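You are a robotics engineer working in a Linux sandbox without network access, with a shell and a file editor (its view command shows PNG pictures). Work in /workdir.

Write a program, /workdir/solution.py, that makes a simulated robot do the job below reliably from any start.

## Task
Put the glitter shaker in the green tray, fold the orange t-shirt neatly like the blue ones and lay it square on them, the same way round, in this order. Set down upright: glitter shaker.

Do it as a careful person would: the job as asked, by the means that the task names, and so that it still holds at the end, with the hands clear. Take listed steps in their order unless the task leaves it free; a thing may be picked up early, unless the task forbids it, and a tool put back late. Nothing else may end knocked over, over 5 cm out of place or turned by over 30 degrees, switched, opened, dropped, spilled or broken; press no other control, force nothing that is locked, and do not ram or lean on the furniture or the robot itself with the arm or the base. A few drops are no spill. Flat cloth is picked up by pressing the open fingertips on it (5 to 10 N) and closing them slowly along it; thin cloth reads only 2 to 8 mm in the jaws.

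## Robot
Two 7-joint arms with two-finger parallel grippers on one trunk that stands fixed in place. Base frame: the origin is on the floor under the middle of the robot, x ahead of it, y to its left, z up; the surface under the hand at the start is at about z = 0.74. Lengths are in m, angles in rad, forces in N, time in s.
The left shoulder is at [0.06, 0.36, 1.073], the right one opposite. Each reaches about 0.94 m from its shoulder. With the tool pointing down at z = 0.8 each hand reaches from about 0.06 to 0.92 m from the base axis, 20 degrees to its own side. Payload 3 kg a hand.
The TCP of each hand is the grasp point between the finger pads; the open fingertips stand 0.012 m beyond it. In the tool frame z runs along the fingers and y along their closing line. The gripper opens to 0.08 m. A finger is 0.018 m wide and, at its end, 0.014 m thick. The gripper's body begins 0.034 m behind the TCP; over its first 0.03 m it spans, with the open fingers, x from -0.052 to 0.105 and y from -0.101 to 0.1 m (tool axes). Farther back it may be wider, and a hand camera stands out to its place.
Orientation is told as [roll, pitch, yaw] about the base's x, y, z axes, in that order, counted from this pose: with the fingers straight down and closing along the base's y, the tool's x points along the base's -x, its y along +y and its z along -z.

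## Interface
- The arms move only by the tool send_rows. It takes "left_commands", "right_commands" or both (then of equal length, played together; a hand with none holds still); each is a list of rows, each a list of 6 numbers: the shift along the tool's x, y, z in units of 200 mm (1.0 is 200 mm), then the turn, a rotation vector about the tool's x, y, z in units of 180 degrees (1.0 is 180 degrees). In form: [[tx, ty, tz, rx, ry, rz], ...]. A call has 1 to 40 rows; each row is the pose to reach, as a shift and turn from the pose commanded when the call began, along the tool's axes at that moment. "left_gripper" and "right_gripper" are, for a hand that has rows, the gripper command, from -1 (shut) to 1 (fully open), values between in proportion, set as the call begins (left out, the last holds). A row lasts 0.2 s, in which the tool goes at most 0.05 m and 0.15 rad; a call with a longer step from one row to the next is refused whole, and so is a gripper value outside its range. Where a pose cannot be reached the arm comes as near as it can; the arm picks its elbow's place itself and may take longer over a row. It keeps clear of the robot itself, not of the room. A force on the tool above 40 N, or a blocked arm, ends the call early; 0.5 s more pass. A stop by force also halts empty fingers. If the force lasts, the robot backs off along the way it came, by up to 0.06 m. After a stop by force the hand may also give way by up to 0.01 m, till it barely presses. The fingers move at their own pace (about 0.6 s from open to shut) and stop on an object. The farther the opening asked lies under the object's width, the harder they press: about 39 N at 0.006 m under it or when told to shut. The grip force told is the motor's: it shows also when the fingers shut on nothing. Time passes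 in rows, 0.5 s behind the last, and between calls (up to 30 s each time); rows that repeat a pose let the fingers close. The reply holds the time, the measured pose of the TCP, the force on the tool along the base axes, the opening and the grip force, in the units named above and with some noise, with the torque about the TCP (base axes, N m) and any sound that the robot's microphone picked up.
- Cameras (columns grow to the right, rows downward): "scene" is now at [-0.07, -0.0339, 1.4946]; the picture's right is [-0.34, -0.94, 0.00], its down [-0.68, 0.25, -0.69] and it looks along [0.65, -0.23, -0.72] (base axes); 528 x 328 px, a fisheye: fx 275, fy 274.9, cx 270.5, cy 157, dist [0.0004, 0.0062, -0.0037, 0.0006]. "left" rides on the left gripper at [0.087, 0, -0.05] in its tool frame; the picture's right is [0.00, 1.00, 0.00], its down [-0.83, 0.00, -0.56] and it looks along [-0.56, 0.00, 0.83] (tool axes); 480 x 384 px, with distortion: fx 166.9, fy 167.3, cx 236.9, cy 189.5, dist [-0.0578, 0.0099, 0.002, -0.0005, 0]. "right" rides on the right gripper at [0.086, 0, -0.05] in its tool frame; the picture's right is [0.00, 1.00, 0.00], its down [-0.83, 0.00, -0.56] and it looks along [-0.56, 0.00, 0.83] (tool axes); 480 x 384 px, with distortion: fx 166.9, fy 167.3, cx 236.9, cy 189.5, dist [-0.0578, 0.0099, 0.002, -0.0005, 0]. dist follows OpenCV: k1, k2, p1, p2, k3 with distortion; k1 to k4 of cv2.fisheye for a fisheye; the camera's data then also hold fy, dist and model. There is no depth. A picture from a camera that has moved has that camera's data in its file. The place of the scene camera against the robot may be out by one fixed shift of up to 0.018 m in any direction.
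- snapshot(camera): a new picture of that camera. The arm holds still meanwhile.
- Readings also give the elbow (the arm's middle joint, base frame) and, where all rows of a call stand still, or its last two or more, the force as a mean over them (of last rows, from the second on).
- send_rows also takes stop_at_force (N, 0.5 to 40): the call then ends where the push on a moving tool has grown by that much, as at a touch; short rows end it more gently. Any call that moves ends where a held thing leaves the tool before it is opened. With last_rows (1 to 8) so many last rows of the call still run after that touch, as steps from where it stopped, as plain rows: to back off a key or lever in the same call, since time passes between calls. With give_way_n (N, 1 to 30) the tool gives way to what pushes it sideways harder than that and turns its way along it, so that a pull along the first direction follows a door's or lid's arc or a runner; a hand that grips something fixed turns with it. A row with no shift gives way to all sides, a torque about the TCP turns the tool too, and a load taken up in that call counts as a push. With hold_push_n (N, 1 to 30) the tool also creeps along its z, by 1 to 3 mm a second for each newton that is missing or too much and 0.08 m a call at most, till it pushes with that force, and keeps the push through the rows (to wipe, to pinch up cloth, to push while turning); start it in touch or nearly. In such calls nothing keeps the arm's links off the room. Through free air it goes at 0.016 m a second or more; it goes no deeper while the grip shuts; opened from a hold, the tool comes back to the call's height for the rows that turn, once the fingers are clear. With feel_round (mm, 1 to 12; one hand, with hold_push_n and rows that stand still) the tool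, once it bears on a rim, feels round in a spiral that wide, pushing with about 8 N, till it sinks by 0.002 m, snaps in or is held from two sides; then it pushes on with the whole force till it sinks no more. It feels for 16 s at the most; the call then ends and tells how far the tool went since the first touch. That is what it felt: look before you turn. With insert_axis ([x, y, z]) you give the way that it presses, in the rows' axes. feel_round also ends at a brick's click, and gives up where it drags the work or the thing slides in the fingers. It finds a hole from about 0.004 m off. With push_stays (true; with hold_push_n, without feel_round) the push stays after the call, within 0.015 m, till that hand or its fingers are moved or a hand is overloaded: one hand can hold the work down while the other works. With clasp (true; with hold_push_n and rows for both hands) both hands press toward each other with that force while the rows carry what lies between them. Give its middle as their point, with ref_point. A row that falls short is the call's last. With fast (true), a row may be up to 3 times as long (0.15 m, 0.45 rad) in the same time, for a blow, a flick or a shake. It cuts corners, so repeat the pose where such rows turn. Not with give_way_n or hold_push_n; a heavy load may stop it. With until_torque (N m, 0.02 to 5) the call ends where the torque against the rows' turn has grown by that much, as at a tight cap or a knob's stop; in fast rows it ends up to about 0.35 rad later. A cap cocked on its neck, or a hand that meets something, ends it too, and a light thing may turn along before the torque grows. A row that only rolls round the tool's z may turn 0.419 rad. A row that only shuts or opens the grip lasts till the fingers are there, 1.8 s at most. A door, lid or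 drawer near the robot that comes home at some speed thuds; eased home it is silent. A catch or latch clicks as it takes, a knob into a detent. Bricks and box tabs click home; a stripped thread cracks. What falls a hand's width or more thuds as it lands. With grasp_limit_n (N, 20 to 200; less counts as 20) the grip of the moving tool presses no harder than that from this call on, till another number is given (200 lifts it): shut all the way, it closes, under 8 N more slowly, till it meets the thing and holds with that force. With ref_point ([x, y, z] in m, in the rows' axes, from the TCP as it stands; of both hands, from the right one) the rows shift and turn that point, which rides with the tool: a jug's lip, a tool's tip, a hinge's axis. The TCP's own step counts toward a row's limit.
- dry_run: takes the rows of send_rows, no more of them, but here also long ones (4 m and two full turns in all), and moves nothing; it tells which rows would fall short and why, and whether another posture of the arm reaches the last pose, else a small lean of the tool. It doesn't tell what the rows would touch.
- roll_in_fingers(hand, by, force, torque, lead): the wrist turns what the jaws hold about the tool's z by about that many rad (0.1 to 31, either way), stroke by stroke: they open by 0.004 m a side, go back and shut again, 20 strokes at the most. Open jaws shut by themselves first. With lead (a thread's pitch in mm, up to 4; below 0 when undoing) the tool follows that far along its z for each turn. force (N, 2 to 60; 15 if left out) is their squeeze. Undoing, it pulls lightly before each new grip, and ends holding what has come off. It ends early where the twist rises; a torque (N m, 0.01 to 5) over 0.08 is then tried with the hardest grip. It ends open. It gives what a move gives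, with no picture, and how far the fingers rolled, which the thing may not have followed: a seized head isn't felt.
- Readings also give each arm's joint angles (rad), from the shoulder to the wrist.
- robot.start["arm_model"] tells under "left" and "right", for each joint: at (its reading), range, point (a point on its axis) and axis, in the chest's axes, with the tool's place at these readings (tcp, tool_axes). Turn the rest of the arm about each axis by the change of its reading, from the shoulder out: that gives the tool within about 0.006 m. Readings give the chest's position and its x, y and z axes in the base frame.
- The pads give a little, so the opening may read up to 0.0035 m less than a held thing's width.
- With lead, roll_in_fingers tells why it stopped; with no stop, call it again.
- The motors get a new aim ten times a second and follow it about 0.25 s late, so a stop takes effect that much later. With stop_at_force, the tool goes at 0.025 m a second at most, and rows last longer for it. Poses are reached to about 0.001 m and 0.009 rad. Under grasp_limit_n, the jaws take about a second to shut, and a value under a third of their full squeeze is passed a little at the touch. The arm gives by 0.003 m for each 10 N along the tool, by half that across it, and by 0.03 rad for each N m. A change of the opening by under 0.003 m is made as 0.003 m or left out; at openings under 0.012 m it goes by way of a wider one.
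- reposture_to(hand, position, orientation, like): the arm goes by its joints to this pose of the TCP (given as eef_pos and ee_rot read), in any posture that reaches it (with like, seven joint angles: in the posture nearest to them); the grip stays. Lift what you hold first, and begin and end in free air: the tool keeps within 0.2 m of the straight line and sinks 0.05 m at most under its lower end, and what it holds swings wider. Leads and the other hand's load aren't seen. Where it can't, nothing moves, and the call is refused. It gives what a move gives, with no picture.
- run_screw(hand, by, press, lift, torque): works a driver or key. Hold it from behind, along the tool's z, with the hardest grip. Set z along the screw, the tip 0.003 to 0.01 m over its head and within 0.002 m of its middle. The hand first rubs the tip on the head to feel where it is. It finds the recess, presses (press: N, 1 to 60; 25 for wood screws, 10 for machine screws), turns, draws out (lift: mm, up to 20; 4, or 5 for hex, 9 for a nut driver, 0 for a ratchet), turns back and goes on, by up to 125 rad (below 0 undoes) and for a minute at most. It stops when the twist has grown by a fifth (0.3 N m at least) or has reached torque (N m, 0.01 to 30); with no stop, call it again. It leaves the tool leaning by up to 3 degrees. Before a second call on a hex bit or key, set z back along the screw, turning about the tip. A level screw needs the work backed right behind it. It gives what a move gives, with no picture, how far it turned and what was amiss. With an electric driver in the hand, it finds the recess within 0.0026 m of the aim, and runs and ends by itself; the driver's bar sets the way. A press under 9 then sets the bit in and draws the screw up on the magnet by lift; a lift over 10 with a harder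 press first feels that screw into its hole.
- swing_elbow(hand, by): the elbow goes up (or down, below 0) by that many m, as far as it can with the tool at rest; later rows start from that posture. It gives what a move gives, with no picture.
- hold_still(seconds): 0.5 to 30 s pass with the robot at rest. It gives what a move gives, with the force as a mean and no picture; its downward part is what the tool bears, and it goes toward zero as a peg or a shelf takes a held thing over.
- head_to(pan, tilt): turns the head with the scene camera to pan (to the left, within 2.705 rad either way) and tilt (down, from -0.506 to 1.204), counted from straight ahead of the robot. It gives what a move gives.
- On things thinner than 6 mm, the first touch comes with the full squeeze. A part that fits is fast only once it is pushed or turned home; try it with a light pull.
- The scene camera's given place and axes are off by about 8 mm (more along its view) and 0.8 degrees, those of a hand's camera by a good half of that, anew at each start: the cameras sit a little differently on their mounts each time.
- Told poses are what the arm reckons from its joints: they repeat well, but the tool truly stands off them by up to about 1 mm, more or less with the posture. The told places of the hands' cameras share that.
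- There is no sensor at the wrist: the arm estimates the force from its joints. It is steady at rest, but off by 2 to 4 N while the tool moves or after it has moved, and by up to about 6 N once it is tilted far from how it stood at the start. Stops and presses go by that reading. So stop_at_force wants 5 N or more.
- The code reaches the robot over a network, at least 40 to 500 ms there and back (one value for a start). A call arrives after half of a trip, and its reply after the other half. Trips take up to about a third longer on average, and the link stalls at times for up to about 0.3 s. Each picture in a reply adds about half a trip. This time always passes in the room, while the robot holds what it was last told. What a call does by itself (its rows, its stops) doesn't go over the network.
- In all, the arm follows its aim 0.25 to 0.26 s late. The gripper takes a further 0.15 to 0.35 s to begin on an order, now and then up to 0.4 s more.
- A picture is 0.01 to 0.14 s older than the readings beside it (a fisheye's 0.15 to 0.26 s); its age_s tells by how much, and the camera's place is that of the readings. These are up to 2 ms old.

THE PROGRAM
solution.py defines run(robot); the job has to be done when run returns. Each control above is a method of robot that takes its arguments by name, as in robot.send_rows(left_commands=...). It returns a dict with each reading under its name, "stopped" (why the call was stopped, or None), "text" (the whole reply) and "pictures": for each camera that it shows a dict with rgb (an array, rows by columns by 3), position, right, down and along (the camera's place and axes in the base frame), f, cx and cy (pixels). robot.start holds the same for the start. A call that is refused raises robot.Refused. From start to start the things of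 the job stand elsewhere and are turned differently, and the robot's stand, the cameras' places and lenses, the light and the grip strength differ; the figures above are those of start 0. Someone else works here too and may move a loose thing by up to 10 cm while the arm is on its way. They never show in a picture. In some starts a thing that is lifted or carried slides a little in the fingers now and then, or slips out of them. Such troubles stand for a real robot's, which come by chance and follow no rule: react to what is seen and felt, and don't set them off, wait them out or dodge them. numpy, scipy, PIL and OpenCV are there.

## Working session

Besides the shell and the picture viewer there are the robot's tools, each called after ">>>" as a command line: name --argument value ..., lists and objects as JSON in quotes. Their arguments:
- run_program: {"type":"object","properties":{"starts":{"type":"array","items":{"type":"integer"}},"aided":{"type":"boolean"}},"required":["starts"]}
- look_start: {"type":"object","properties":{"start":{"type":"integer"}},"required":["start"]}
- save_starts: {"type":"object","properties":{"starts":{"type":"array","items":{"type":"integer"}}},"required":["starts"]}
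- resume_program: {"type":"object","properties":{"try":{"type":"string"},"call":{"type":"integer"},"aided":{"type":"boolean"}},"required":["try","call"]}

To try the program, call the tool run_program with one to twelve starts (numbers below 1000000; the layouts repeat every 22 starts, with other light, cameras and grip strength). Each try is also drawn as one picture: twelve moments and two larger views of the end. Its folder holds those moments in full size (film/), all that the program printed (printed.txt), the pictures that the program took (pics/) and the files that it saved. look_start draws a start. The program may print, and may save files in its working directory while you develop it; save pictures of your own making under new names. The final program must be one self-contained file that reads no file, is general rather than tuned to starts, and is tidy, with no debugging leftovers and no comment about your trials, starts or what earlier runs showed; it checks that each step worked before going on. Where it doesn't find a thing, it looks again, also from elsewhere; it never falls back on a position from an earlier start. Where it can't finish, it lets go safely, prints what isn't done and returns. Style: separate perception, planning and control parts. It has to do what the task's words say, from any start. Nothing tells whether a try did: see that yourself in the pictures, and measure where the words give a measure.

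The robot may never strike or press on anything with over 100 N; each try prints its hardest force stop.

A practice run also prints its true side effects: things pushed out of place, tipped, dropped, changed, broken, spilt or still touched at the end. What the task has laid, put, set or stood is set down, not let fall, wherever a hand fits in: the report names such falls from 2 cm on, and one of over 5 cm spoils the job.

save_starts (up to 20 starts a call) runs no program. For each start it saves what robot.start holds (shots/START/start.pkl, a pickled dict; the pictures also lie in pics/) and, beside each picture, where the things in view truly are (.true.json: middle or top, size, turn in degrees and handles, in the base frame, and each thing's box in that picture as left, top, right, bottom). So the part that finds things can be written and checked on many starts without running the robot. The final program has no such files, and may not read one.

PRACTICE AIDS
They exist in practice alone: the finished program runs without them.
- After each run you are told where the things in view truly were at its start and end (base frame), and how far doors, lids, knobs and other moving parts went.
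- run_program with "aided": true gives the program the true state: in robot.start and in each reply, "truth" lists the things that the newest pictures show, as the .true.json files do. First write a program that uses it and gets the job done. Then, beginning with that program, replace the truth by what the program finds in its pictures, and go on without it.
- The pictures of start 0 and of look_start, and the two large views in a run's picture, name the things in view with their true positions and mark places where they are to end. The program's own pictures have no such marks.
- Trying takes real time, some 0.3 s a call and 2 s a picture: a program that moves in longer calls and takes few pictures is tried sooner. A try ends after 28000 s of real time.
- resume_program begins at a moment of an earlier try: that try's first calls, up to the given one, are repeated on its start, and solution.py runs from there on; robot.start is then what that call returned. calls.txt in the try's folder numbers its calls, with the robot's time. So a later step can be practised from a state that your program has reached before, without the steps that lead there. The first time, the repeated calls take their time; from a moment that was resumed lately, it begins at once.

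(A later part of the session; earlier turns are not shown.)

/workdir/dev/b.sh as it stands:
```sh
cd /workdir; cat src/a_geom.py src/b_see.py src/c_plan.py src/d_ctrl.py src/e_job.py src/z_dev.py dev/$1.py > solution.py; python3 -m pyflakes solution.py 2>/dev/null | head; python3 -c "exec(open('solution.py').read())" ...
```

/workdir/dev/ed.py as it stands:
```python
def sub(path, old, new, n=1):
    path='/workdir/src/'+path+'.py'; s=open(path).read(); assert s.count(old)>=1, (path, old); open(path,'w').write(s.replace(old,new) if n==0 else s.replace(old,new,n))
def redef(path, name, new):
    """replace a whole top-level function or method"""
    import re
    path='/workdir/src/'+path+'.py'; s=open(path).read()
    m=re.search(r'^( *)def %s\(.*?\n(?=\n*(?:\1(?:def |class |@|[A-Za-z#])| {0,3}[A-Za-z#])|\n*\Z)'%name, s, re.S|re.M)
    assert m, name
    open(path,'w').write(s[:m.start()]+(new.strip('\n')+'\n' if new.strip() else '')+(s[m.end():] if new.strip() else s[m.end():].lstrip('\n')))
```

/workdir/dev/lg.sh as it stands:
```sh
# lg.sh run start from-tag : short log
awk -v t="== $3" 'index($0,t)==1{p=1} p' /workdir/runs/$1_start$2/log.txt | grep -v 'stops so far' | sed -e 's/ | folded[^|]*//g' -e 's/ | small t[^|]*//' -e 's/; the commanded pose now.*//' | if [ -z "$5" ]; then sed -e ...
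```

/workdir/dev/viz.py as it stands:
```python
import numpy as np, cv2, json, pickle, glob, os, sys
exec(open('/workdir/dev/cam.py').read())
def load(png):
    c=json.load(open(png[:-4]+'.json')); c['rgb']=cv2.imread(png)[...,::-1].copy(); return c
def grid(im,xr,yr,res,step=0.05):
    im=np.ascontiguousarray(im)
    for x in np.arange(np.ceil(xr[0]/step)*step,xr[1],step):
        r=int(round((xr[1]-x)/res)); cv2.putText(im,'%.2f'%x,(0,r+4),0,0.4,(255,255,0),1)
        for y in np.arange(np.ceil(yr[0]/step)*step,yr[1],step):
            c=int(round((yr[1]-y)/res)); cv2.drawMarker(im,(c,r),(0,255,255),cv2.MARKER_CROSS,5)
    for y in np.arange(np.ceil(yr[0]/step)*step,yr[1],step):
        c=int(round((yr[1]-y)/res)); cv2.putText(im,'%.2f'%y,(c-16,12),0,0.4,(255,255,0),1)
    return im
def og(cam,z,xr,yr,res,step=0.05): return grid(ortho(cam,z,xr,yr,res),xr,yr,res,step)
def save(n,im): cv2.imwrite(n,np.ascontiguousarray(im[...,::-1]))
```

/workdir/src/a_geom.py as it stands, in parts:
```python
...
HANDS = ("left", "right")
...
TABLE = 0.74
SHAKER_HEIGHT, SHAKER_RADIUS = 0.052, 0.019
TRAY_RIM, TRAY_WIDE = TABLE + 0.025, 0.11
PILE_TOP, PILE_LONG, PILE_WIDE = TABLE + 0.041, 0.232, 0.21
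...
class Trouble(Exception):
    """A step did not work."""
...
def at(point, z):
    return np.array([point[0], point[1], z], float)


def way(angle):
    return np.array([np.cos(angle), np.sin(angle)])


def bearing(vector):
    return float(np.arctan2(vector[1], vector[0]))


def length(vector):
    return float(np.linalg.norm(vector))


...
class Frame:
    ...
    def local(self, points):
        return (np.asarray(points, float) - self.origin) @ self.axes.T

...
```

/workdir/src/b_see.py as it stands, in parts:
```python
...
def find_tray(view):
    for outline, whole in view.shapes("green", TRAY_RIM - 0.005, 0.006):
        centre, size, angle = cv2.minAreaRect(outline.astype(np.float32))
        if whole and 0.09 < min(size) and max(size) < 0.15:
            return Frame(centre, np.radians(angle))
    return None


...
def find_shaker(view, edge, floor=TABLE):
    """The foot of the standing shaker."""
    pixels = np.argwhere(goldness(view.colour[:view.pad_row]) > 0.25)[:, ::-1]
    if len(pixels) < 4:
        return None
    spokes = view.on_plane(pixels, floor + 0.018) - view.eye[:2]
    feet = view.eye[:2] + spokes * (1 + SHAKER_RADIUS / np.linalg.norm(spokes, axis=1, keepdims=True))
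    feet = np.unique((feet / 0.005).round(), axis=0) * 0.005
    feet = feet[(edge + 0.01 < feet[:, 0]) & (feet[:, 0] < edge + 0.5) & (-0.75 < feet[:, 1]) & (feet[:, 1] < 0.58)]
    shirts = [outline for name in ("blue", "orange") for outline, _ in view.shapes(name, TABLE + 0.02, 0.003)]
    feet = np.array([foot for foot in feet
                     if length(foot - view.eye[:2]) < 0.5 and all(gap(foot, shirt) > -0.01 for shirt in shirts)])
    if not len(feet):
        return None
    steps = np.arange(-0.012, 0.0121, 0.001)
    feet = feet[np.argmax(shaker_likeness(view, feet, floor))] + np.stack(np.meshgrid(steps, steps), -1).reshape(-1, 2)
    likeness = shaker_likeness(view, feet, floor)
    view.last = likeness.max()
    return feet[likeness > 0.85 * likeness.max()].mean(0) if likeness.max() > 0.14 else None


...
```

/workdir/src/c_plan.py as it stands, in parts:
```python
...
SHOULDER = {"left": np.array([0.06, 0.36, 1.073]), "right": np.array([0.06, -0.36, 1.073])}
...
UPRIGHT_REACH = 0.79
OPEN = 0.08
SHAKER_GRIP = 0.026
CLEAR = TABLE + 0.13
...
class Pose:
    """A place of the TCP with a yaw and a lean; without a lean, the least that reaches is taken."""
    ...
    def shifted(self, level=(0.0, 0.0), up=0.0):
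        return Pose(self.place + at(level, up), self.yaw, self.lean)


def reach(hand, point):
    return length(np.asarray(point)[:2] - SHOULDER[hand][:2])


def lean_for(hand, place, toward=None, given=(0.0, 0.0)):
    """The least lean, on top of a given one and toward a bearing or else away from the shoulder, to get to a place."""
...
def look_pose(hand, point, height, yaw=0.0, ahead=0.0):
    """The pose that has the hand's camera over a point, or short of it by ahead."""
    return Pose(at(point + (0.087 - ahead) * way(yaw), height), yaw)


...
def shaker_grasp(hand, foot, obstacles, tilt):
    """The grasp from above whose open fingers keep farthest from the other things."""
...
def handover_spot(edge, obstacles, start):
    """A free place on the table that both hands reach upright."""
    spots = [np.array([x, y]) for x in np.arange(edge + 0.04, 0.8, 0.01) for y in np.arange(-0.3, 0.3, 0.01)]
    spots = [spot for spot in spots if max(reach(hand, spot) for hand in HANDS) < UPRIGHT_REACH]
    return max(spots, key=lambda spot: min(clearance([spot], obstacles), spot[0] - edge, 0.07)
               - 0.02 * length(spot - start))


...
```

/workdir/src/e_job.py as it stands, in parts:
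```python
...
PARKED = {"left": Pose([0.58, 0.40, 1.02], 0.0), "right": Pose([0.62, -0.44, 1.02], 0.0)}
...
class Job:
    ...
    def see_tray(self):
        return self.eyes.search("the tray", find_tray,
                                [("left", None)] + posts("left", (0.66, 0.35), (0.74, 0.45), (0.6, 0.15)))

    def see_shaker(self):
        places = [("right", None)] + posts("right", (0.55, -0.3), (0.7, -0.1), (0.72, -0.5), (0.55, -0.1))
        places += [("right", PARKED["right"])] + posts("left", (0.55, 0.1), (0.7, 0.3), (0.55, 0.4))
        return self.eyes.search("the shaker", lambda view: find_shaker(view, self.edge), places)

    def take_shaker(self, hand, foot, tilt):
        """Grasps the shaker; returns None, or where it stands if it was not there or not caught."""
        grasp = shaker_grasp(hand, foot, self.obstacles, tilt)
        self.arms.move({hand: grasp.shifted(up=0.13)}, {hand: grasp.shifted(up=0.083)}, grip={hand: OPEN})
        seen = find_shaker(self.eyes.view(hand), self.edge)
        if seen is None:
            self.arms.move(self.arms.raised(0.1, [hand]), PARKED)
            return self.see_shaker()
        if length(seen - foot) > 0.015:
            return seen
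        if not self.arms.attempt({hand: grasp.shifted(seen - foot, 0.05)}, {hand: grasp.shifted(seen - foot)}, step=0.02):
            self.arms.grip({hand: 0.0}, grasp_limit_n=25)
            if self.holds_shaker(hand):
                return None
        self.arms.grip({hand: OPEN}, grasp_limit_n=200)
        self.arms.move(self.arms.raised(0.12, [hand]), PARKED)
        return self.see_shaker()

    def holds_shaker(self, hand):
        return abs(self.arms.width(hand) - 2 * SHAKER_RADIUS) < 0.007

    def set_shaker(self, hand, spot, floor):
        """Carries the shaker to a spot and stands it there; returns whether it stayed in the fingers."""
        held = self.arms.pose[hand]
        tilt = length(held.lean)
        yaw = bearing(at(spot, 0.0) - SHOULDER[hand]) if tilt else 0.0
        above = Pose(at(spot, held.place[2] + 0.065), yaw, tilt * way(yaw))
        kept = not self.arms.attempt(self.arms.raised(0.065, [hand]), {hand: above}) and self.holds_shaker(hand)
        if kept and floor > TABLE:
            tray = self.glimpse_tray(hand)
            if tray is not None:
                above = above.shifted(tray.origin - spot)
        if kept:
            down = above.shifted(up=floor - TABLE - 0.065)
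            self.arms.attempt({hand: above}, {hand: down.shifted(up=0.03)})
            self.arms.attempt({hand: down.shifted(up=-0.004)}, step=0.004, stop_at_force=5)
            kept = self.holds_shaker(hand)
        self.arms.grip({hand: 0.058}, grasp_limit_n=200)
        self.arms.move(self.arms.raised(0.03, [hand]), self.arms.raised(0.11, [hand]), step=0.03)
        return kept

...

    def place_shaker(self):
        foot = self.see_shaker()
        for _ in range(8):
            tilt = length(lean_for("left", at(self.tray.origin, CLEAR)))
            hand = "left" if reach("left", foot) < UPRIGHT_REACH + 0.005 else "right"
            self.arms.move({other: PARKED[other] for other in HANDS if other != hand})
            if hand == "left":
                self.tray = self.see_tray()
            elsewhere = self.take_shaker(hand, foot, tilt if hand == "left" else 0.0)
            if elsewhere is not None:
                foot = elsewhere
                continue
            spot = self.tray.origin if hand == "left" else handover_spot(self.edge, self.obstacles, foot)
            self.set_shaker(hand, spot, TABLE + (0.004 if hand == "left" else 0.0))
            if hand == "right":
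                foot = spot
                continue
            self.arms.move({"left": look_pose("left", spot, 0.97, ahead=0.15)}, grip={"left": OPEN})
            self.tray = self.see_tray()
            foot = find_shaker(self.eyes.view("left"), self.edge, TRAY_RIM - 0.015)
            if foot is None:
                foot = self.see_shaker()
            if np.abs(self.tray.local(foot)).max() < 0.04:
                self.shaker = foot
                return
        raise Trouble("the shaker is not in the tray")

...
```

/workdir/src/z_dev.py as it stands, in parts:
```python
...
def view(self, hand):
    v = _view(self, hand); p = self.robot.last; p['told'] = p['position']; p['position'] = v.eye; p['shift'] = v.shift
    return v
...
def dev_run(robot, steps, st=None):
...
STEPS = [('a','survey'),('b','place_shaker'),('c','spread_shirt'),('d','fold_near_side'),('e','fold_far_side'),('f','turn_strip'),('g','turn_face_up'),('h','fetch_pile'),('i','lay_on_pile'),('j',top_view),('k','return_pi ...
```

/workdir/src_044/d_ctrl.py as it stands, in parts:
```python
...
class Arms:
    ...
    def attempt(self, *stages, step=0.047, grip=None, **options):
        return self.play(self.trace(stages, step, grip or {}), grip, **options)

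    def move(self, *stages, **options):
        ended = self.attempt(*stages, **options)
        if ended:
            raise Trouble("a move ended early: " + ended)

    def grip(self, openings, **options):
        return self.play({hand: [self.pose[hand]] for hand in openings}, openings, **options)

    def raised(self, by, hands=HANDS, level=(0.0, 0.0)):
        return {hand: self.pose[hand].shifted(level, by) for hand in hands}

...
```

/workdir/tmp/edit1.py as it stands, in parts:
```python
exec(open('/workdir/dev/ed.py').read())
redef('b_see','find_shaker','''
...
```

```bash
cd /workdir; cat > tmp/edit2.py <<'E'
exec(open('/workdir/dev/ed.py').read())
sub('b_see','''    view.last = likeness.max()
''','')
sub('b_see','if likeness.max() > 0.14 else','if likeness.max() > 0.16 else')
redef('e_job','take_shaker','''
    def take_shaker(self, hand, foot, tilt):
        """Grasps the shaker; returns None, or where it stands if it was not there or not caught."""
        arms = self.arms
        grasp = shaker_grasp(hand, foot, self.obstacles, tilt)
        arms.move({hand: grasp.shifted(up=0.13)}, {hand: grasp.shifted(up=0.083)}, grip={hand: OPEN})
        seen = find_shaker(self.eyes.view(hand), self.edge)
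        if seen is not None and length(seen - foot) > 0.008:
            return seen
        if seen is not None:
            arms.move({hand: grasp.shifted(seen - foot, 0.045)}, step=0.02)
            if not arms.attempt({hand: grasp.shifted(seen - foot)}, step=0.005, stop_at_force=10):
                arms.grip({hand: 0.0}, grasp_limit_n=25)
                if self.holds_shaker(hand):
                    return None
            arms.grip({hand: OPEN}, grasp_limit_n=200)
        arms.move(arms.raised(0.12, [hand]), PARKED)
        return self.see_shaker()
''')
redef('e_job','set_shaker','''
    def lower_shaker(self, hand, spot, floor):
        """Carries the shaker over a spot and lowers it till it touches; returns how far above the floor that was."""
        arms = self.arms
        held = arms.pose[hand]
        tilt = length(held.lean)
        yaw = bearing(at(spot, 0.0) - SHOULDER[hand]) if tilt else 0.0
        down = Pose(at(spot, floor + SHAKER_GRIP), yaw, tilt * way(yaw))
        lifted = held.shifted(up=max(TABLE + SHAKER_GRIP + 0.065 - held.place[2], 0.0))
        arms.attempt({hand: lifted}, {hand: down.shifted(up=0.065)}, {hand: down.shifted(up=0.035)})
        if not self.holds_shaker(hand):
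            return 0.0
        arms.attempt({hand: down.shifted(up=-0.006)}, step=0.004, stop_at_force=5)
        return arms.pose[hand].place[2] - down.place[2]

    def release_shaker(self, hand):
        self.arms.grip({hand: 0.058}, grasp_limit_n=200)
        self.arms.move(self.arms.raised(0.03, [hand]), self.arms.raised(0.11, [hand]), step=0.03)

    def stand_in_tray(self):
        """Stands the held shaker in the tray; an early touch means that it slid in the fingers or met a moved tray."""
        if self.lower_shaker("left", self.tray.origin, TRAY_FLOOR) > 0.005:
            self.arms.move(self.arms.raised(0.15, ["left"]))
            self.tray = find_tray(self.eyes.view("left")) or self.tray
            self.lower_shaker("left", self.tray.origin, TRAY_FLOOR)
        self.release_shaker("left")
''')
redef('e_job','glimpse_tray','')
redef('e_job','place_shaker','''
    def place_shaker(self):
        """Moves the shaker, by way of a spot that both hands reach if the left one cannot take it where it stands."""
        foot = self.see_shaker()
        for _ in range(12):
            hand = "left" if reach("left", foot) < UPRIGHT_REACH + 0.005 else "right"
            self.arms.move({other: PARKED[other] for other in HANDS if other != hand})
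            tilt = length(lean_for(hand, at(self.tray.origin, CLEAR))) if hand == "left" else 0.0
            elsewhere = self.take_shaker(hand, foot, tilt)
            if elsewhere is not None:
                foot = elsewhere
            elif hand == "right":
                foot = handover_spot(self.edge, self.obstacles, foot)
                self.lower_shaker(hand, foot, TABLE)
                self.release_shaker(hand)
            else:
                self.stand_in_tray()
                self.arms.move({"left": look_pose("left", self.tray.origin, 0.97, ahead=0.15)}, grip={"left": OPEN})
                self.tray = self.see_tray()
                foot = find_shaker(self.eyes.view("left"), self.edge, TRAY_FLOOR)
                foot = self.see_shaker() if foot is None else foot
                if np.abs(self.tray.local(foot)).max() < 0.04:
                    self.shaker = foot
                    return
        raise Trouble("the shaker is not in the tray")
''')
sub('a_geom','TRAY_RIM, TRAY_WIDE = TABLE + 0.025, 0.11','TRAY_FLOOR, TRAY_RIM, TRAY_WIDE = TABLE + 0.004, TABLE + 0.025, 0.11')
E
python3 tmp/edit2.py; sed -n 20,125p src/e_job.py; cat > dev/t2.py <<'E'
def run(robot):
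    dev_run(robot, STEPS[:2])
E
bash dev/b.sh t2
```

```text
        views = [self.eyes.view(hand) for hand in HANDS]
        line = table_edge(views)
        if line is None:
            line = self.eyes.search("the table's edge", lambda view: table_edge([view]),
                                    posts("left", (0.52, 0.3), (0.45, 0.2)))
        self.edge = line[1]
        self.tray = find_tray(views[0]) or self.see_tray()
        self.obstacles = [outline for view in views for name in ("orange", "blue")
                          for outline, _ in view.shapes(name, TABLE + 0.012, 0.004)]

    def see_tray(self):
        return self.eyes.search("the tray", find_tray,
                                [("left", None)] + posts("left", (0.66, 0.35), (0.74, 0.45), (0.6, 0.15)))

    def see_shaker(self):
        places = [("right", None)] + posts("right", (0.55, -0.3), (0.7, -0.1), (0.72, -0.5), (0.55, -0.1))
        places += [("right", PARKED["right"])] + posts("left", (0.55, 0.1), (0.7, 0.3), (0.55, 0.4))
        return self.eyes.search("the shaker", lambda view: find_shaker(view, self.edge), places)

    def take_shaker(self, hand, foot, tilt):
        """Grasps the shaker; returns None, or where it stands if it was not there or not caught."""
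        arms = self.arms
        grasp = shaker_grasp(hand, foot, self.obstacles, tilt)
        arms.move({hand: grasp.shifted(up=0.13)}, {hand: grasp.shifted(up=0.083)}, grip={hand: OPEN})
        seen = find_shaker(self.eyes.view(hand), self.edge)
        if seen is not None and length(seen - foot) > 0.008:
            return seen
        if seen is not None:
            arms.move({hand: grasp.shifted(seen - foot, 0.045)}, step=0.02)
            if not arms.attempt({hand: grasp.shifted(seen - foot)}, step=0.005, stop_at_force=10):
                arms.grip({hand: 0.0}, grasp_limit_n=25)
                if self.holds_shaker(hand):
                    return None
            arms.grip({hand: OPEN}, grasp_limit_n=200)
        arms.move(arms.raised(0.12, [hand]), PARKED)
        return self.see_shaker()

    def holds_shaker(self, hand):
        return abs(self.arms.width(hand) - 2 * SHAKER_RADIUS) < 0.007

    def lower_shaker(self, hand, spot, floor):
        """Carries the shaker over a spot and lowers it till it touches; returns how far above the floor that was."""
        arms = self.arms
        held = arms.pose[hand]
        tilt = length(held.lean)
        yaw = bearing(at(spot, 0.0) - SHOULDER[hand]) if tilt else 0.0
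        down = Pose(at(spot, floor + SHAKER_GRIP), yaw, tilt * way(yaw))
        lifted = held.shifted(up=max(TABLE + SHAKER_GRIP + 0.065 - held.place[2], 0.0))
        arms.attempt({hand: lifted}, {hand: down.shifted(up=0.065)}, {hand: down.shifted(up=0.035)})
        if not self.holds_shaker(hand):
            return 0.0
        arms.attempt({hand: down.shifted(up=-0.006)}, step=0.004, stop_at_force=5)
        return arms.pose[hand].place[2] - down.place[2]

    def release_shaker(self, hand):
        self.arms.grip({hand: 0.058}, grasp_limit_n=200)
        self.arms.move(self.arms.raised(0.03, [hand]), self.arms.raised(0.11, [hand]), step=0.03)

    def stand_in_tray(self):
        """Stands the held shaker in the tray; an early touch means that it slid in the fingers or met a moved tray."""
        if self.lower_shaker("left", self.tray.origin, TRAY_FLOOR) > 0.005:
            self.arms.move(self.arms.raised(0.15, ["left"]))
            self.tray = find_tray(self.eyes.view("left")) or self.tray
            self.lower_shaker("left", self.tray.origin, TRAY_FLOOR)
        self.release_shaker("left")

    def place_shaker(self):
        """Moves the shaker, by way of a spot that both hands reach if the left one cannot take it where it stands."""
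        foot = self.see_shaker()
        for _ in range(12):
            hand = "left" if reach("left", foot) < UPRIGHT_REACH + 0.005 else "right"
            self.arms.move({other: PARKED[other] for other in HANDS if other != hand})
            tilt = length(lean_for(hand, at(self.tray.origin, CLEAR))) if hand == "left" else 0.0
            elsewhere = self.take_shaker(hand, foot, tilt)
            if elsewhere is not None:
                foot = elsewhere
            elif hand == "right":
                foot = handover_spot(self.edge, self.obstacles, foot)
                self.lower_shaker(hand, foot, TABLE)
                self.release_shaker(hand)
            else:
                self.stand_in_tray()
                self.arms.move({"left": look_pose("left", self.tray.origin, 0.97, ahead=0.15)}, grip={"left": OPEN})
                self.tray = self.see_tray()
                foot = find_shaker(self.eyes.view("left"), self.edge, TRAY_FLOOR)
                foot = self.see_shaker() if foot is None else foot
                if np.abs(self.tray.local(foot)).max() < 0.04:
                    self.shaker = foot
                    return
        raise Trouble("the shaker is not in the tray")

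    def see_shirt(self, hand, places, z=TABLE + 0.006):
        def whole_shirt(view):
            outline, whole = find_shirt(view, z)
            return outline if whole else None
        return self.eyes.search("the whole shirt", whole_shirt, posts(hand, *places, z=1.05))

    def take_sleeve(self, hand, pose, angle):
        """Looks at a sleeve from close by and pinches it."""
        height, opening = (0.017, 0.04) if hand == "left" else (0.008, 0.052)
        for _ in range(5):
            self.arms.move({hand: look_pose(hand, pose.place[:2], 0.91, pose.yaw)}, grip={hand: opening})
            outline = find_shirt(self.eyes.view(hand), TABLE + height)[0]
            if outline is None:
                break
            expected, pose = pose, sleeve_pinch(hand, outline, angle)
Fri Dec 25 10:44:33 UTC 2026
```

>>> run_program --starts '[8,17,100,101,102,103,104,105,106,107,108,109]' --aided true

```text
start 8: the program ran to its end; ended at 27 s after 18 calls; force stops 0; side effects: none; picture: runs/052_start8/film.png
truly, at the start (base frame, m): glitter shaker middle [0.596, -0.227, 0.766], turned -88.0 degrees; green tray top [0.737, 0.363, 0.744], turned -104.0 degrees; orange t-shirt middle [0.788, 0.057, 0.75], its own corners (two of the hem, then the upper outer ends) [[0.714, 0.143, 0.767], [0.698, 0.1, 0.742], [0.766, 0.24, 0.758], [0.79, -0.216, 0.741]], the middle of its top edge [0.767, -0.026, 0.772], 42% lying open; small tray middle [0.737, 0.363, 0.752], turned -104.0 degrees; folded blue t-shirt middle [0.677, -0.481, 0.771], turned -78.0 degrees; folded blue t-shirt middle [0.691, -0.48, 0.75], turned -81.0 degrees
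truly, at the end (base frame, m): glitter shaker middle [0.731, 0.361, 0.77], turned -70.0 degrees; green tray top [0.737, 0.363, 0.744], turned -104.0 degrees; orange t-shirt middle [0.788, 0.057, 0.75], its own corners (two of the hem, then the upper outer ends) [[0.714, 0.143, 0.767], [0.698, 0.1, 0.742], [0.766, 0.24, 0.758], [0.79, -0.216, 0.741]], the middle of its top edge [0.767, -0.026, 0.772], 42% lying open; small tray middle [0.737, 0.363, 0.752], turned -104.0 degrees; folded blue t-shirt middle [0.677, -0.481, 0.771], turned -78.0 degrees; folded blue t-shirt middle [0.691, -0.48, 0.75], turned -81.0 degrees
DONE

start 17: the program ran to its end; ended at 52 s after 28 calls; force stops 0; side effects: none; picture: runs/052_start17/film.png
truly, at the start (base frame, m): glitter shaker middle [0.695, -0.235, 0.766], turned 15.0 degrees; green tray top [0.652, 0.351, 0.744], turned -92.0 degrees; orange t-shirt middle [0.754, 0.089, 0.75], its own corners (two of the hem, then the upper outer ends) [[0.694, 0.186, 0.767], [0.672, 0.146, 0.742], [0.761, 0.274, 0.758], [0.714, -0.18, 0.741]], the middle of its top edge [0.72, 0.01, 0.772], 42% lying open; small tray middle [0.652, 0.351, 0.752], turned -92.0 degrees; folded blue t-shirt middle [0.757, -0.425, 0.771], turned -104.0 degrees; folded blue t-shirt middle [0.764, -0.438, 0.75], turned -106.0 degrees
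truly, at the end (base frame, m): glitter shaker middle [0.647, 0.352, 0.77], turned -14.0 degrees; green tray top [0.652, 0.351, 0.744], turned -92.0 degrees; orange t-shirt middle [0.754, 0.089, 0.75], its own corners (two of the hem, then the upper outer ends) [[0.694, 0.186, 0.767], [0.672, 0.146, 0.742], [0.761, 0.274, 0.758], [0.714, -0.18, 0.741]], the middle of its top edge [0.72, 0.01, 0.772], 42% lying open; small tray middle [0.652, 0.351, 0.752], turned -92.0 degrees; folded blue t-shirt middle [0.757, -0.425, 0.771], turned -104.0 degrees; folded blue t-shirt middle [0.764, -0.438, 0.75], turned -106.0 degrees
DONE

start 100: the program ran to its end; ended at 52 s after 28 calls; force stops 0; side effects: none; picture: runs/052_start100/film.png
truly, at the start (base frame, m): glitter shaker middle [0.647, -0.236, 0.766], turned -32.0 degrees; green tray top [0.719, 0.327, 0.744], turned -82.0 degrees; orange t-shirt middle [0.766, 0.045, 0.75], its own corners (two of the hem, then the upper outer ends) [[0.702, 0.139, 0.767], [0.681, 0.098, 0.742], [0.765, 0.229, 0.758], [0.737, -0.226, 0.741]], the middle of its top edge [0.736, -0.036, 0.772], 42% lying open; small tray middle [0.719, 0.327, 0.752], turned -82.0 degrees; folded blue t-shirt middle [0.769, -0.462, 0.771], turned -97.0 degrees; folded blue t-shirt middle [0.778, -0.477, 0.75], turned -99.0 degrees
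truly, at the end (base frame, m): glitter shaker middle [0.713, 0.327, 0.77], turned -33.0 degrees; green tray top [0.719, 0.327, 0.744], turned -82.0 degrees; orange t-shirt middle [0.766, 0.045, 0.75], its own corners (two of the hem, then the upper outer ends) [[0.702, 0.139, 0.767], [0.681, 0.098, 0.742], [0.765, 0.229, 0.758], [0.737, -0.226, 0.741]], the middle of its top edge [0.736, -0.036, 0.772], 42% lying open; small tray middle [0.719, 0.327, 0.752], turned -82.0 degrees; folded blue t-shirt middle [0.769, -0.462, 0.771], turned -97.0 degrees; folded blue t-shirt middle [0.778, -0.477, 0.75], turned -99.0 degrees
DONE

start 101: the program ran to its end; ended at 51 s after 28 calls; force stops 0; side effects: none; picture: runs/052_start101/film.png
truly, at the start (base frame, m): glitter shaker middle [0.63, -0.32, 0.766], turned 38.0 degrees; green tray top [0.758, 0.342, 0.744], turned -78.0 degrees; orange t-shirt middle [0.726, 0.051, 0.75], its own corners (two of the hem, then the upper outer ends) [[0.66, 0.143, 0.767], [0.64, 0.102, 0.742], [0.72, 0.236, 0.758], [0.704, -0.221, 0.741]], the middle of its top edge [0.698, -0.03, 0.772], 42% lying open; small tray middle [0.758, 0.342, 0.752], turned -78.0 degrees; folded blue t-shirt middle [0.748, -0.5, 0.771], turned -102.0 degrees
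truly, at the end (base frame, m): glitter shaker middle [0.753, 0.341, 0.77], turned 56.0 degrees; green tray top [0.758, 0.342, 0.744], turned -78.0 degrees; orange t-shirt middle [0.726, 0.051, 0.75], its own corners (two of the hem, then the upper outer ends) [[0.66, 0.143, 0.767], [0.64, 0.102, 0.742], [0.72, 0.236, 0.758], [0.704, -0.221, 0.741]], the middle of its top edge [0.698, -0.03, 0.772], 42% lying open; small tray middle [0.758, 0.342, 0.752], turned -78.0 degrees; folded blue t-shirt middle [0.748, -0.5, 0.771], turned -102.0 degrees; folded blue t-shirt middle [0.756, -0.514, 0.75], turned -105.0 degrees
DONE

start 102: the program ran to its end; ended at 45 s after 28 calls; force stops 0; side effects: none; picture: runs/052_start102/film.png
truly, at the start (base frame, m): glitter shaker middle [0.788, -0.342, 0.766], turned 146.0 degrees; green tray top [0.68, 0.333, 0.744], turned -52.0 degrees; orange t-shirt middle [0.808, 0.06, 0.75], its own corners (two of the hem, then the upper outer ends) [[0.74, 0.151, 0.767], [0.721, 0.109, 0.742], [0.797, 0.245, 0.758], [0.795, -0.212, 0.741]], the middle of its top edge [0.783, -0.021, 0.772], 42% lying open; small tray middle [0.68, 0.333, 0.752], turned -52.0 degrees
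truly, at the end (base frame, m): glitter shaker middle [0.673, 0.334, 0.77], turned 88.0 degrees; green tray top [0.68, 0.333, 0.744], turned -52.0 degrees; orange t-shirt middle [0.808, 0.06, 0.75], its own corners (two of the hem, then the upper outer ends) [[0.74, 0.151, 0.767], [0.721, 0.109, 0.742], [0.797, 0.245, 0.758], [0.795, -0.212, 0.741]], the middle of its top edge [0.783, -0.021, 0.772], 42% lying open; small tray middle [0.68, 0.333, 0.752], turned -52.0 degrees; folded blue t-shirt middle [0.78, -0.501, 0.771], turned -89.0 degrees; folded blue t-shirt middle [0.79, -0.509, 0.75], turned -92.0 degrees
DONE

start 103: the program ran to its end; ended at 46 s after 28 calls; force stops 0; side effects: none; picture: runs/052_start103/film.png
truly, at the start (base frame, m): glitter shaker middle [0.67, -0.227, 0.766], turned 88.0 degrees; green tray top [0.793, 0.328, 0.744], turned -62.0 degrees; orange t-shirt middle [0.76, 0.047, 0.75], its own corners (two of the hem, then the upper outer ends) [[0.701, 0.144, 0.767], [0.678, 0.104, 0.742], [0.768, 0.232, 0.758], [0.719, -0.222, 0.741]], the middle of its top edge [0.726, -0.032, 0.772], 42% lying open; small tray middle [0.793, 0.328, 0.752], turned -62.0 degrees; folded blue t-shirt middle [0.751, -0.492, 0.771], turned -71.0 degrees
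truly, at the end (base frame, m): glitter shaker middle [0.787, 0.329, 0.77], turned 60.0 degrees; green tray top [0.793, 0.328, 0.744], turned -62.0 degrees; orange t-shirt middle [0.76, 0.047, 0.75], its own corners (two of the hem, then the upper outer ends) [[0.701, 0.144, 0.767], [0.678, 0.104, 0.742], [0.768, 0.232, 0.758], [0.719, -0.222, 0.741]], the middle of its top edge [0.726, -0.032, 0.772], 42% lying open; small tray middle [0.793, 0.328, 0.752], turned -62.0 degrees; folded blue t-shirt middle [0.751, -0.492, 0.771], turned -71.0 degrees; folded blue t-shirt middle [0.764, -0.49, 0.75], turned -73.0 degrees
DONE

start 104: the program ran to its end; ended at 34 s after 22 calls; force stops 0; side effects: none; picture: runs/052_start104/film.png
truly, at the start (base frame, m): glitter shaker middle [0.596, -0.2, 0.766], turned 52.0 degrees; green tray top [0.792, 0.428, 0.744], turned -126.0 degrees; orange t-shirt middle [0.759, 0.162, 0.75], its own corners (two of the hem, then the upper outer ends) [[0.693, 0.254, 0.767], [0.674, 0.213, 0.742], [0.753, 0.347, 0.758], [0.739, -0.11, 0.741]], the middle of its top edge [0.732, 0.081, 0.772], 42% lying open; folded blue t-shirt middle [0.778, -0.389, 0.771], turned -104.0 degrees; folded blue t-shirt middle [0.786, -0.402, 0.75], turned -106.0 degrees; small tray middle [0.792, 0.428, 0.752], turned -126.0 degrees
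truly, at the end (base frame, m): glitter shaker middle [0.792, 0.427, 0.77], turned 56.0 degrees; green tray top [0.792, 0.428, 0.744], turned -126.0 degrees; orange t-shirt middle [0.759, 0.162, 0.75], its own corners (two of the hem, then the upper outer ends) [[0.693, 0.254, 0.767], [0.674, 0.213, 0.742], [0.753, 0.347, 0.758], [0.739, -0.11, 0.741]], the middle of its top edge [0.732, 0.081, 0.772], 42% lying open; small tray middle [0.792, 0.428, 0.752], turned -126.0 degrees; folded blue t-shirt middle [0.778, -0.389, 0.771], turned -104.0 degrees; folded blue t-shirt middle [0.786, -0.402, 0.75], turned -106.0 degrees
DONE

start 105: the program ran to its end; ended at 50 s after 28 calls; force stops 0; side effects: none; picture: runs/052_start105/film.png
truly, at the start (base frame, m): glitter shaker middle [0.695, -0.235, 0.766], turned 15.0 degrees; green tray top [0.652, 0.351, 0.744], turned -92.0 degrees; orange t-shirt middle [0.754, 0.089, 0.75], its own corners (two of the hem, then the upper outer ends) [[0.694, 0.186, 0.767], [0.672, 0.146, 0.742], [0.761, 0.274, 0.758], [0.714, -0.18, 0.741]], the middle of its top edge [0.72, 0.01, 0.772], 42% lying open; small tray middle [0.652, 0.351, 0.752], turned -92.0 degrees; folded blue t-shirt middle [0.757, -0.425, 0.771], turned -104.0 degrees
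truly, at the end (base frame, m): glitter shaker middle [0.649, 0.353, 0.77], turned -29.0 degrees; green tray top [0.652, 0.351, 0.744], turned -92.0 degrees; orange t-shirt middle [0.754, 0.089, 0.75], its own corners (two of the hem, then the upper outer ends) [[0.694, 0.186, 0.767], [0.672, 0.146, 0.742], [0.761, 0.274, 0.758], [0.714, -0.18, 0.741]], the middle of its top edge [0.72, 0.01, 0.772], 42% lying open; small tray middle [0.652, 0.351, 0.752], turned -92.0 degrees; folded blue t-shirt middle [0.757, -0.425, 0.771], turned -104.0 degrees; folded blue t-shirt middle [0.764, -0.438, 0.75], turned -106.0 degrees
DONE

start 106: the program ran to its end; ended at 45 s after 28 calls; force stops 0; side effects: none; picture: runs/052_start106/film.png
truly, at the start (base frame, m): glitter shaker middle [0.729, -0.305, 0.766], turned -120.0 degrees; green tray top [0.743, 0.315, 0.744], turned -118.0 degrees; orange t-shirt middle [0.704, 0.048, 0.75], its own corners (two of the hem, then the upper outer ends) [[0.648, 0.146, 0.767], [0.624, 0.108, 0.742], [0.718, 0.232, 0.758], [0.653, -0.22, 0.741]], the middle of its top edge [0.667, -0.03, 0.772], 42% lying open; small tray middle [0.743, 0.315, 0.752], turned -118.0 degrees; folded blue t-shirt middle [0.684, -0.468, 0.771], turned -96.0 degrees; folded blue t-shirt middle [0.693, -0.482, 0.75], turned -99.0 degrees
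truly, at the end (base frame, m): glitter shaker middle [0.738, 0.315, 0.77], turned -147.0 degrees; green tray top [0.743, 0.315, 0.744], turned -118.0 degrees; orange t-shirt middle [0.704, 0.048, 0.75], its own corners (two of the hem, then the upper outer ends) [[0.648, 0.146, 0.767], [0.624, 0.108, 0.742], [0.718, 0.232, 0.758], [0.653, -0.22, 0.741]], the middle of its top edge [0.667, -0.03, 0.772], 42% lying open; small tray middle [0.743, 0.315, 0.752], turned -118.0 degrees; folded blue t-shirt middle [0.684, -0.468, 0.771], turned -96.0 degrees; folded blue t-shirt middle [0.693, -0.482, 0.75], turned -99.0 degrees
DONE

start 107: the program ran to its end; ended at 45 s after 28 calls; force stops 0; side effects: none; picture: runs/052_start107/film.png
truly, at the start (base frame, m): glitter shaker middle [0.66, -0.283, 0.766], turned 158.0 degrees; green tray top [0.773, 0.348, 0.744], turned -77.0 degrees; orange t-shirt middle [0.781, 0.059, 0.75], its own corners (two of the hem, then the upper outer ends) [[0.717, 0.152, 0.767], [0.696, 0.111, 0.742], [0.779, 0.243, 0.758], [0.755, -0.212, 0.741]], the middle of its top edge [0.752, -0.022, 0.772], 42% lying open; small tray middle [0.773, 0.348, 0.752], turned -77.0 degrees
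truly, at the end (base frame, m): glitter shaker middle [0.765, 0.345, 0.77], turned -172.0 degrees; green tray top [0.773, 0.348, 0.744], turned -77.0 degrees; orange t-shirt middle [0.781, 0.059, 0.75], its own corners (two of the hem, then the upper outer ends) [[0.717, 0.152, 0.767], [0.696, 0.111, 0.742], [0.779, 0.243, 0.758], [0.755, -0.212, 0.741]], the middle of its top edge [0.752, -0.022, 0.772], 42% lying open; small tray middle [0.773, 0.348, 0.752], turned -77.0 degrees; folded blue t-shirt middle [0.737, -0.477, 0.771], turned -113.0 degrees; folded blue t-shirt middle [0.743, -0.485, 0.75], turned -115.0 degrees
DONE

start 108: the program ran to its end; ended at 48 s after 28 calls; force stops 0; side effects: none; picture: runs/052_start108/film.png
truly, at the start (base frame, m): glitter shaker middle [0.631, -0.247, 0.766], turned 143.0 degrees; green tray top [0.761, 0.285, 0.744], turned -55.0 degrees; orange t-shirt middle [0.688, 0.012, 0.75], its own corners (two of the hem, then the upper outer ends) [[0.617, 0.1, 0.767], [0.599, 0.058, 0.742], [0.672, 0.195, 0.758], [0.682, -0.261, 0.741]], the middle of its top edge [0.665, -0.071, 0.772], 42% lying open; small tray middle [0.761, 0.285, 0.752], turned -55.0 degrees
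truly, at the end (base frame, m): glitter shaker middle [0.76, 0.285, 0.77], turned 129.0 degrees; green tray top [0.761, 0.285, 0.744], turned -55.0 degrees; orange t-shirt middle [0.688, 0.012, 0.75], its own corners (two of the hem, then the upper outer ends) [[0.617, 0.1, 0.767], [0.599, 0.058, 0.742], [0.672, 0.195, 0.758], [0.682, -0.261, 0.741]], the middle of its top edge [0.665, -0.071, 0.772], 42% lying open; small tray middle [0.761, 0.285, 0.752], turned -55.0 degrees; folded blue t-shirt middle [0.706, -0.526, 0.771], turned -111.0 degrees; folded blue t-shirt middle [0.712, -0.535, 0.75], turned -113.0 degrees
DONE

start 109: the program ran to its end; ended at 47 s after 28 calls; force stops 0; side effects: none; picture: runs/052_start109/film.png
truly, at the start (base frame, m): glitter shaker middle [0.656, -0.312, 0.766], turned -108.0 degrees; green tray top [0.818, 0.237, 0.744], turned -81.0 degrees; orange t-shirt middle [0.74, -0.038, 0.75], its own corners (two of the hem, then the upper outer ends) [[0.675, 0.055, 0.767], [0.655, 0.014, 0.742], [0.737, 0.146, 0.758], [0.715, -0.309, 0.741]], the middle of its top edge [0.711, -0.119, 0.772], 42% lying open; folded blue t-shirt middle [0.786, -0.478, 0.771], turned -91.0 degrees; folded blue t-shirt middle [0.796, -0.488, 0.75], turned -94.0 degrees
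truly, at the end (base frame, m): glitter shaker middle [0.814, 0.237, 0.77], turned -126.0 degrees; green tray top [0.818, 0.237, 0.744], turned -81.0 degrees; orange t-shirt middle [0.74, -0.038, 0.75], its own corners (two of the hem, then the upper outer ends) [[0.675, 0.055, 0.767], [0.655, 0.014, 0.742], [0.737, 0.146, 0.758], [0.715, -0.309, 0.741]], the middle of its top edge [0.711, -0.119, 0.772], 42% lying open; small tray middle [0.818, 0.237, 0.752], turned -81.0 degrees; folded blue t-shirt middle [0.786, -0.478, 0.771], turned -91.0 degrees; folded blue t-shirt middle [0.796, -0.488, 0.75], turned -94.0 degrees
DONE
```

```bash
cd /workdir; python3 dev/multi.py 051 10,13,1,16 d0s,d1s,d2s,d3s,e0l raw 0.62 5
```

```text
(no output)
```

View /workdir/tmp/b.png

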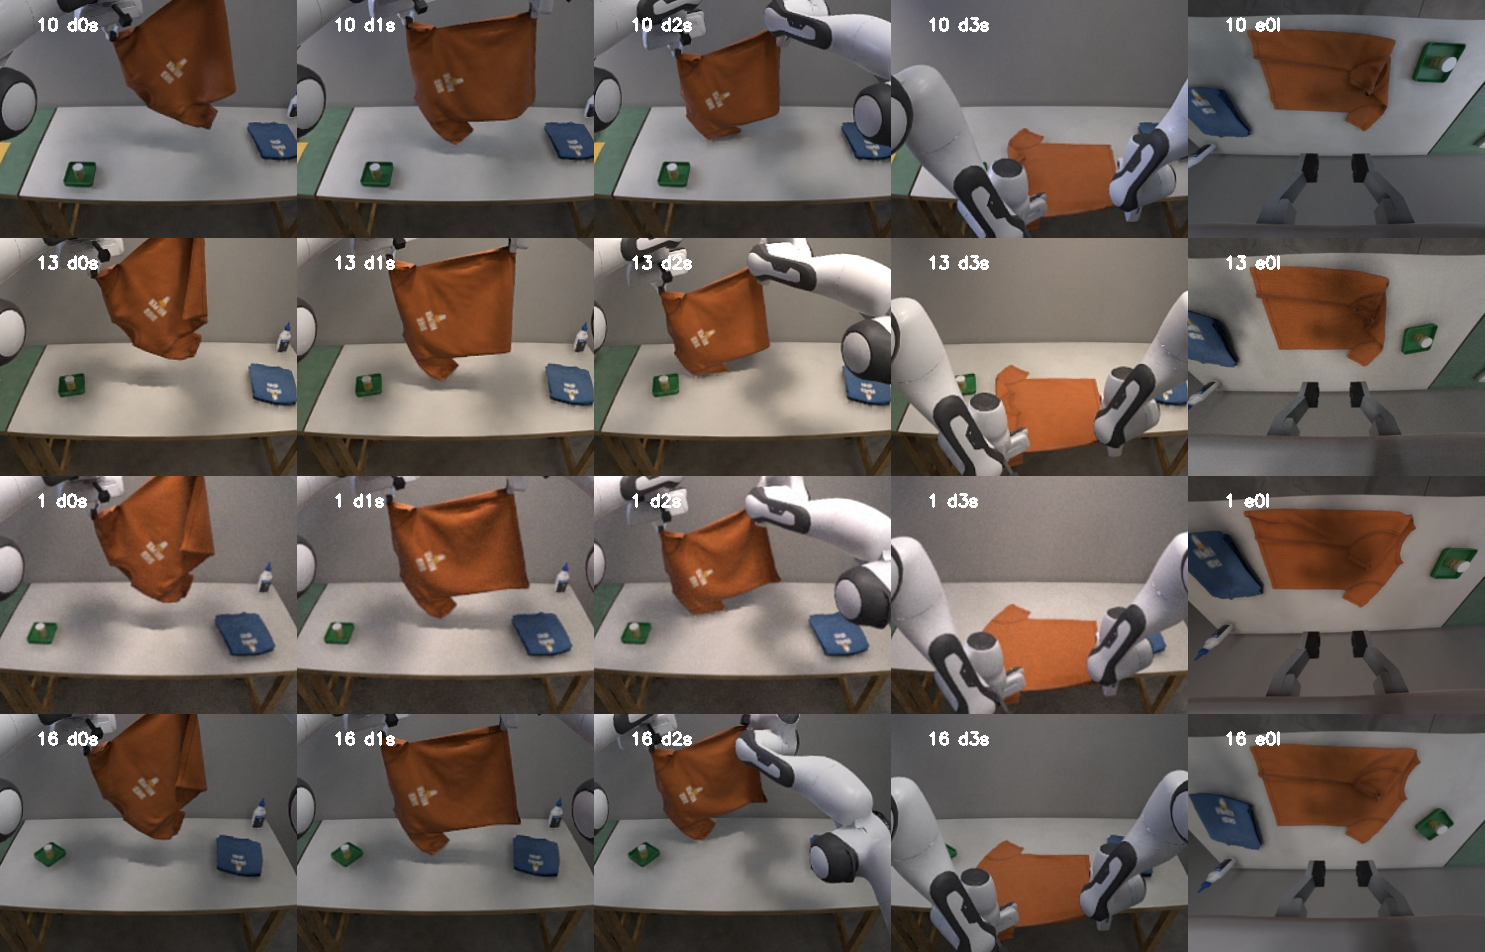

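```bash
cd /workdir; cat > dev/hang.py <<'E'
import sys,pickle,cv2,numpy as np
ims=[]
for it in sys.argv[1].split(','):
  r,s=it.split(':'); P=pickle.load(open('/workdir/runs/%s_start%s/pics.pkl'%(r,s),'rb'))
  for n in sys.argv[2].split(','):
    if n not in P: ims.append(np.zeros((360,360,3),np.uint8)); continue
    im=P[n]['rgb'][...,::-1]; f=im.astype(float); m=((f[...,2]-f[...,0])/(f.sum(2)+20)>0.25)&((f[...,2]-f[...,1])/(f.sum(2)+20)>0.15)
    k,l,st,c=cv2.connectedComponentsWithStats(m.astype(np.uint8)); j=1+np.argmax(st[1:,4])
    im=cv2.getRectSubPix(im,(180,180),(float(c[j][0]),float(max(c[j][1],80)))); im=cv2.resize(im,None,fx=2,fy=2,interpolation=cv2.INTER_CUBIC)
    im=np.clip(im*(170/np.percentile(im[...,2],90)),0,255).astype(np.uint8)
    cv2.putText(im,it+' '+n,(5,18),0,0.6,(0,255,255),2); ims.append(im)
cols=int(sys.argv[3])
while len(ims)%cols: ims.append(np.zeros_like(ims[0]))
cv2.imwrite('/workdir/tmp/a.png',np.vstack([np.hstack(ims[i:i+cols]) for i in range(0,len(ims),cols)]))
E
python3 dev/hang.py 051:10,051:13,051:1,051:16,051:7,051:0 d0s,d1s 4; for s in 10 13 1 16 7 0; do echo "-- $s"; W=330 bash dev/lg.sh 051 $s d 6 t | sed -e 's/glitter[^|]*|//' | cut -c1-230; done
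```

```text
-- 10
== d call 56 real 242
  57 t89 n27 l[0.72, 0.1302, 1.2398] F[0.1, 0.5, 0.1] w0.0029 r[0.7191, -0.1713, 1.4326] F[-0.2, -1.6, 0.0] w0.0029
  58 PIC d0s  shirt ABCD [[0.769, -0.148, 1.101], [0.725, -0.182, 1.419], [0.72, 0.13, 1.243], [0.73, -0.186, 0.884]] N [0.754, 0.059, 0.999]
  59 t94 n20 l[0.7198, 0.1303, 1.2843] F[-0.1, -0.5, -1.1] w0.0029 r[0.7198, -0.2262, 1.3133] F[1.1, -0.7, 1.7] w0.0029
  60 PIC d1s  shirt ABCD [[0.77, -0.282, 0.98], [0.721, -0.239, 1.301], [0.719, 0.13, 1.287], [0.738, -0.002, 0.803]] N [0.798, 0.137, 1.028]
  61 t98 n19 l[0.7609, 0.2352, 1.1716] F[-0.3, 0.1, 0.3] w0.0029 r[0.8853, -0.0989, 1.2021] F[-0.9, -0.9, 0.9] w0.0029
-- 13
== d call 56 real 242
  57 t90 n27 l[0.7194, 0.1803, 1.2405] F[-0.1, 0.0, 0.1] w0.0033 r[0.7193, -0.1199, 1.4327] F[1.3, 0.4, -1.4] w0.0033
  58 PIC d0s  shirt ABCD [[0.695, -0.161, 1.101], [0.727, -0.13, 1.419], [0.72, 0.18, 1.244], [0.772, -0.138, 0.877]] N [0.762, 0.101, 0.997]
  59 t95 n20 l[0.7195, 0.1803, 1.2848] F[1.1, 0.4, -1.1] w0.0033 r[0.7195, -0.1753, 1.3138] F[1.7, 0.4, 1.3] w0.0033
  60 PIC d1s  shirt ABCD [[0.758, -0.201, 0.974], [0.721, -0.188, 1.3], [0.72, 0.18, 1.288], [0.742, 0.045, 0.792]] N [0.804, 0.169, 1.026]
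  61 t99 n18 l[0.7603, 0.2851, 1.1721] F[0.1, -0.2, 1.5] w0.0033 r[0.8855, -0.0473, 1.2014] F[0.2, 0.2, 0.7] w0.0033
-- 1
== d call 46 real 236
  47 t86 n27 l[0.7178, 0.1855, 1.239] F[-0.4, 0.6, 1.1] w0.0024 r[0.7205, -0.1121, 1.4334] F[1.6, 0.6, -1.9] w0.0029
  48 PIC d0s  shirt ABCD [[0.694, -0.081, 1.116], [0.728, -0.12, 1.419], [0.716, 0.184, 1.241], [0.769, -0.111, 0.876]] N [0.756, 0.109, 0.994]
  49 t92 n20 l[0.7176, 0.1858, 1.2839] F[0.3, 0.5, -0.1] w0.0024 r[0.7204, -0.1673, 1.3142] F[0.9, 0.6, -0.3] w0.0029
  50 PIC d1s  shirt ABCD [[0.677, -0.264, 0.995], [0.723, -0.177, 1.3], [0.716, 0.185, 1.285], [0.745, 0.05, 0.793]] N [0.797, 0.19, 1.024]
  51 t96 n18 l[0.7589, 0.2912, 1.1723] F[0.3, 1.0, -0.2] w0.0024 r[0.8863, -0.0391, 1.2017] F[0.8, 1.3, 0.5] w0.0029
-- 16
== d call 51 real 239
  52 t79 n27 l[0.7204, 0.1879, 1.2394] F[-0.3, 0.5, -0.8] w0.0032 r[0.7196, -0.1118, 1.4324] F[0.7, 0.2, -0.9] w0.0032
  53 PIC d0s  shirt ABCD [[0.701, -0.086, 1.113], [0.726, -0.122, 1.419], [0.721, 0.188, 1.243], [0.764, -0.1, 0.873]] N [0.765, 0.116, 0.998]
  54 t84 n20 l[0.7202, 0.1882, 1.2853] F[0.6, 0.8, -0.7] w0.0032 r[0.7205, -0.1671, 1.3144] F[-0.4, 1.0, -0.4] w0.0032
  55 PIC d1s  shirt ABCD [[0.678, -0.257, 0.994], [0.722, -0.179, 1.301], [0.72, 0.188, 1.288], [0.743, 0.057, 0.795]] N [0.804, 0.187, 1.03]
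  56 t88 n18 l[0.7978, 0.3064, 1.2241] F[-0.9, 1.6, 0.5] w0.0032 r[0.9202, -0.028, 1.2541] F[-0.4, 0.4, -1.2] w0.0029
-- 7
== d call 66 real 328
  67 t132 n27 l[0.7197, 0.1884, 1.2403] F[-1.2, 0.0, -0.3] w0.0031 r[0.7192, -0.1126, 1.432] F[-2.1, 1.1, 0.7] w0.0029
  68 PIC d0s  shirt ABCD [[0.686, -0.097, 1.111], [0.725, -0.123, 1.418], [0.718, 0.187, 1.246], [0.768, -0.101, 0.877]] N [0.743, 0.118, 0.995]
  69 t138 n20 l[0.7197, 0.1882, 1.2857] F[-2.2, -0.2, 1.7] w0.0031 r[0.7193, -0.1677, 1.3131] F[0.1, 0.0, 0.1] w0.0029
  70 PIC d1s  shirt ABCD [[0.674, -0.262, 0.994], [0.721, -0.181, 1.3], [0.718, 0.187, 1.291], [0.746, 0.048, 0.798]] N [0.791, 0.196, 1.024]
  71 t143 n18 l[0.7988, 0.3064, 1.2239] F[0.9, -0.1, -0.4] w0.0031 r[0.9201, -0.0297, 1.2539] F[-3.5, -1.8, 3.9] w0.0026
-- 0
== d call 54 real 234
  55 t92 n27 l[0.7198, 0.1883, 1.2397] F[-0.8, 0.3, -0.2] w0.0029 r[0.719, -0.1138, 1.432] F[0.1, -0.8, 0.2] w0.0032
  56 PIC d0s  shirt ABCD [[0.743, -0.178, 1.107], [0.726, -0.122, 1.418], [0.718, 0.187, 1.243], [0.706, -0.121, 0.883]] N [0.76, 0.118, 1.0]
  57 t98 n24 l[0.7204, 0.1875, 1.2837] F[-0.4, -1.5, 0.6] w0.0029 r[0.7196, -0.1704, 1.2821] F[0.1, -0.3, 0.4] w0.0032
  58 PIC d1s  shirt ABCD [[0.704, -0.24, 0.954], [0.72, -0.181, 1.269], [0.718, 0.186, 1.287], [0.741, 0.094, 0.793]] N [0.813, 0.188, 1.036]
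  59 t102 n18 l[0.797, 0.2643, 1.1955] F[-0.3, 0.2, 0.2] w0.0029 r[0.891, -0.0809, 1.1923] F[1.4, -0.3, 0.7] w0.003
```

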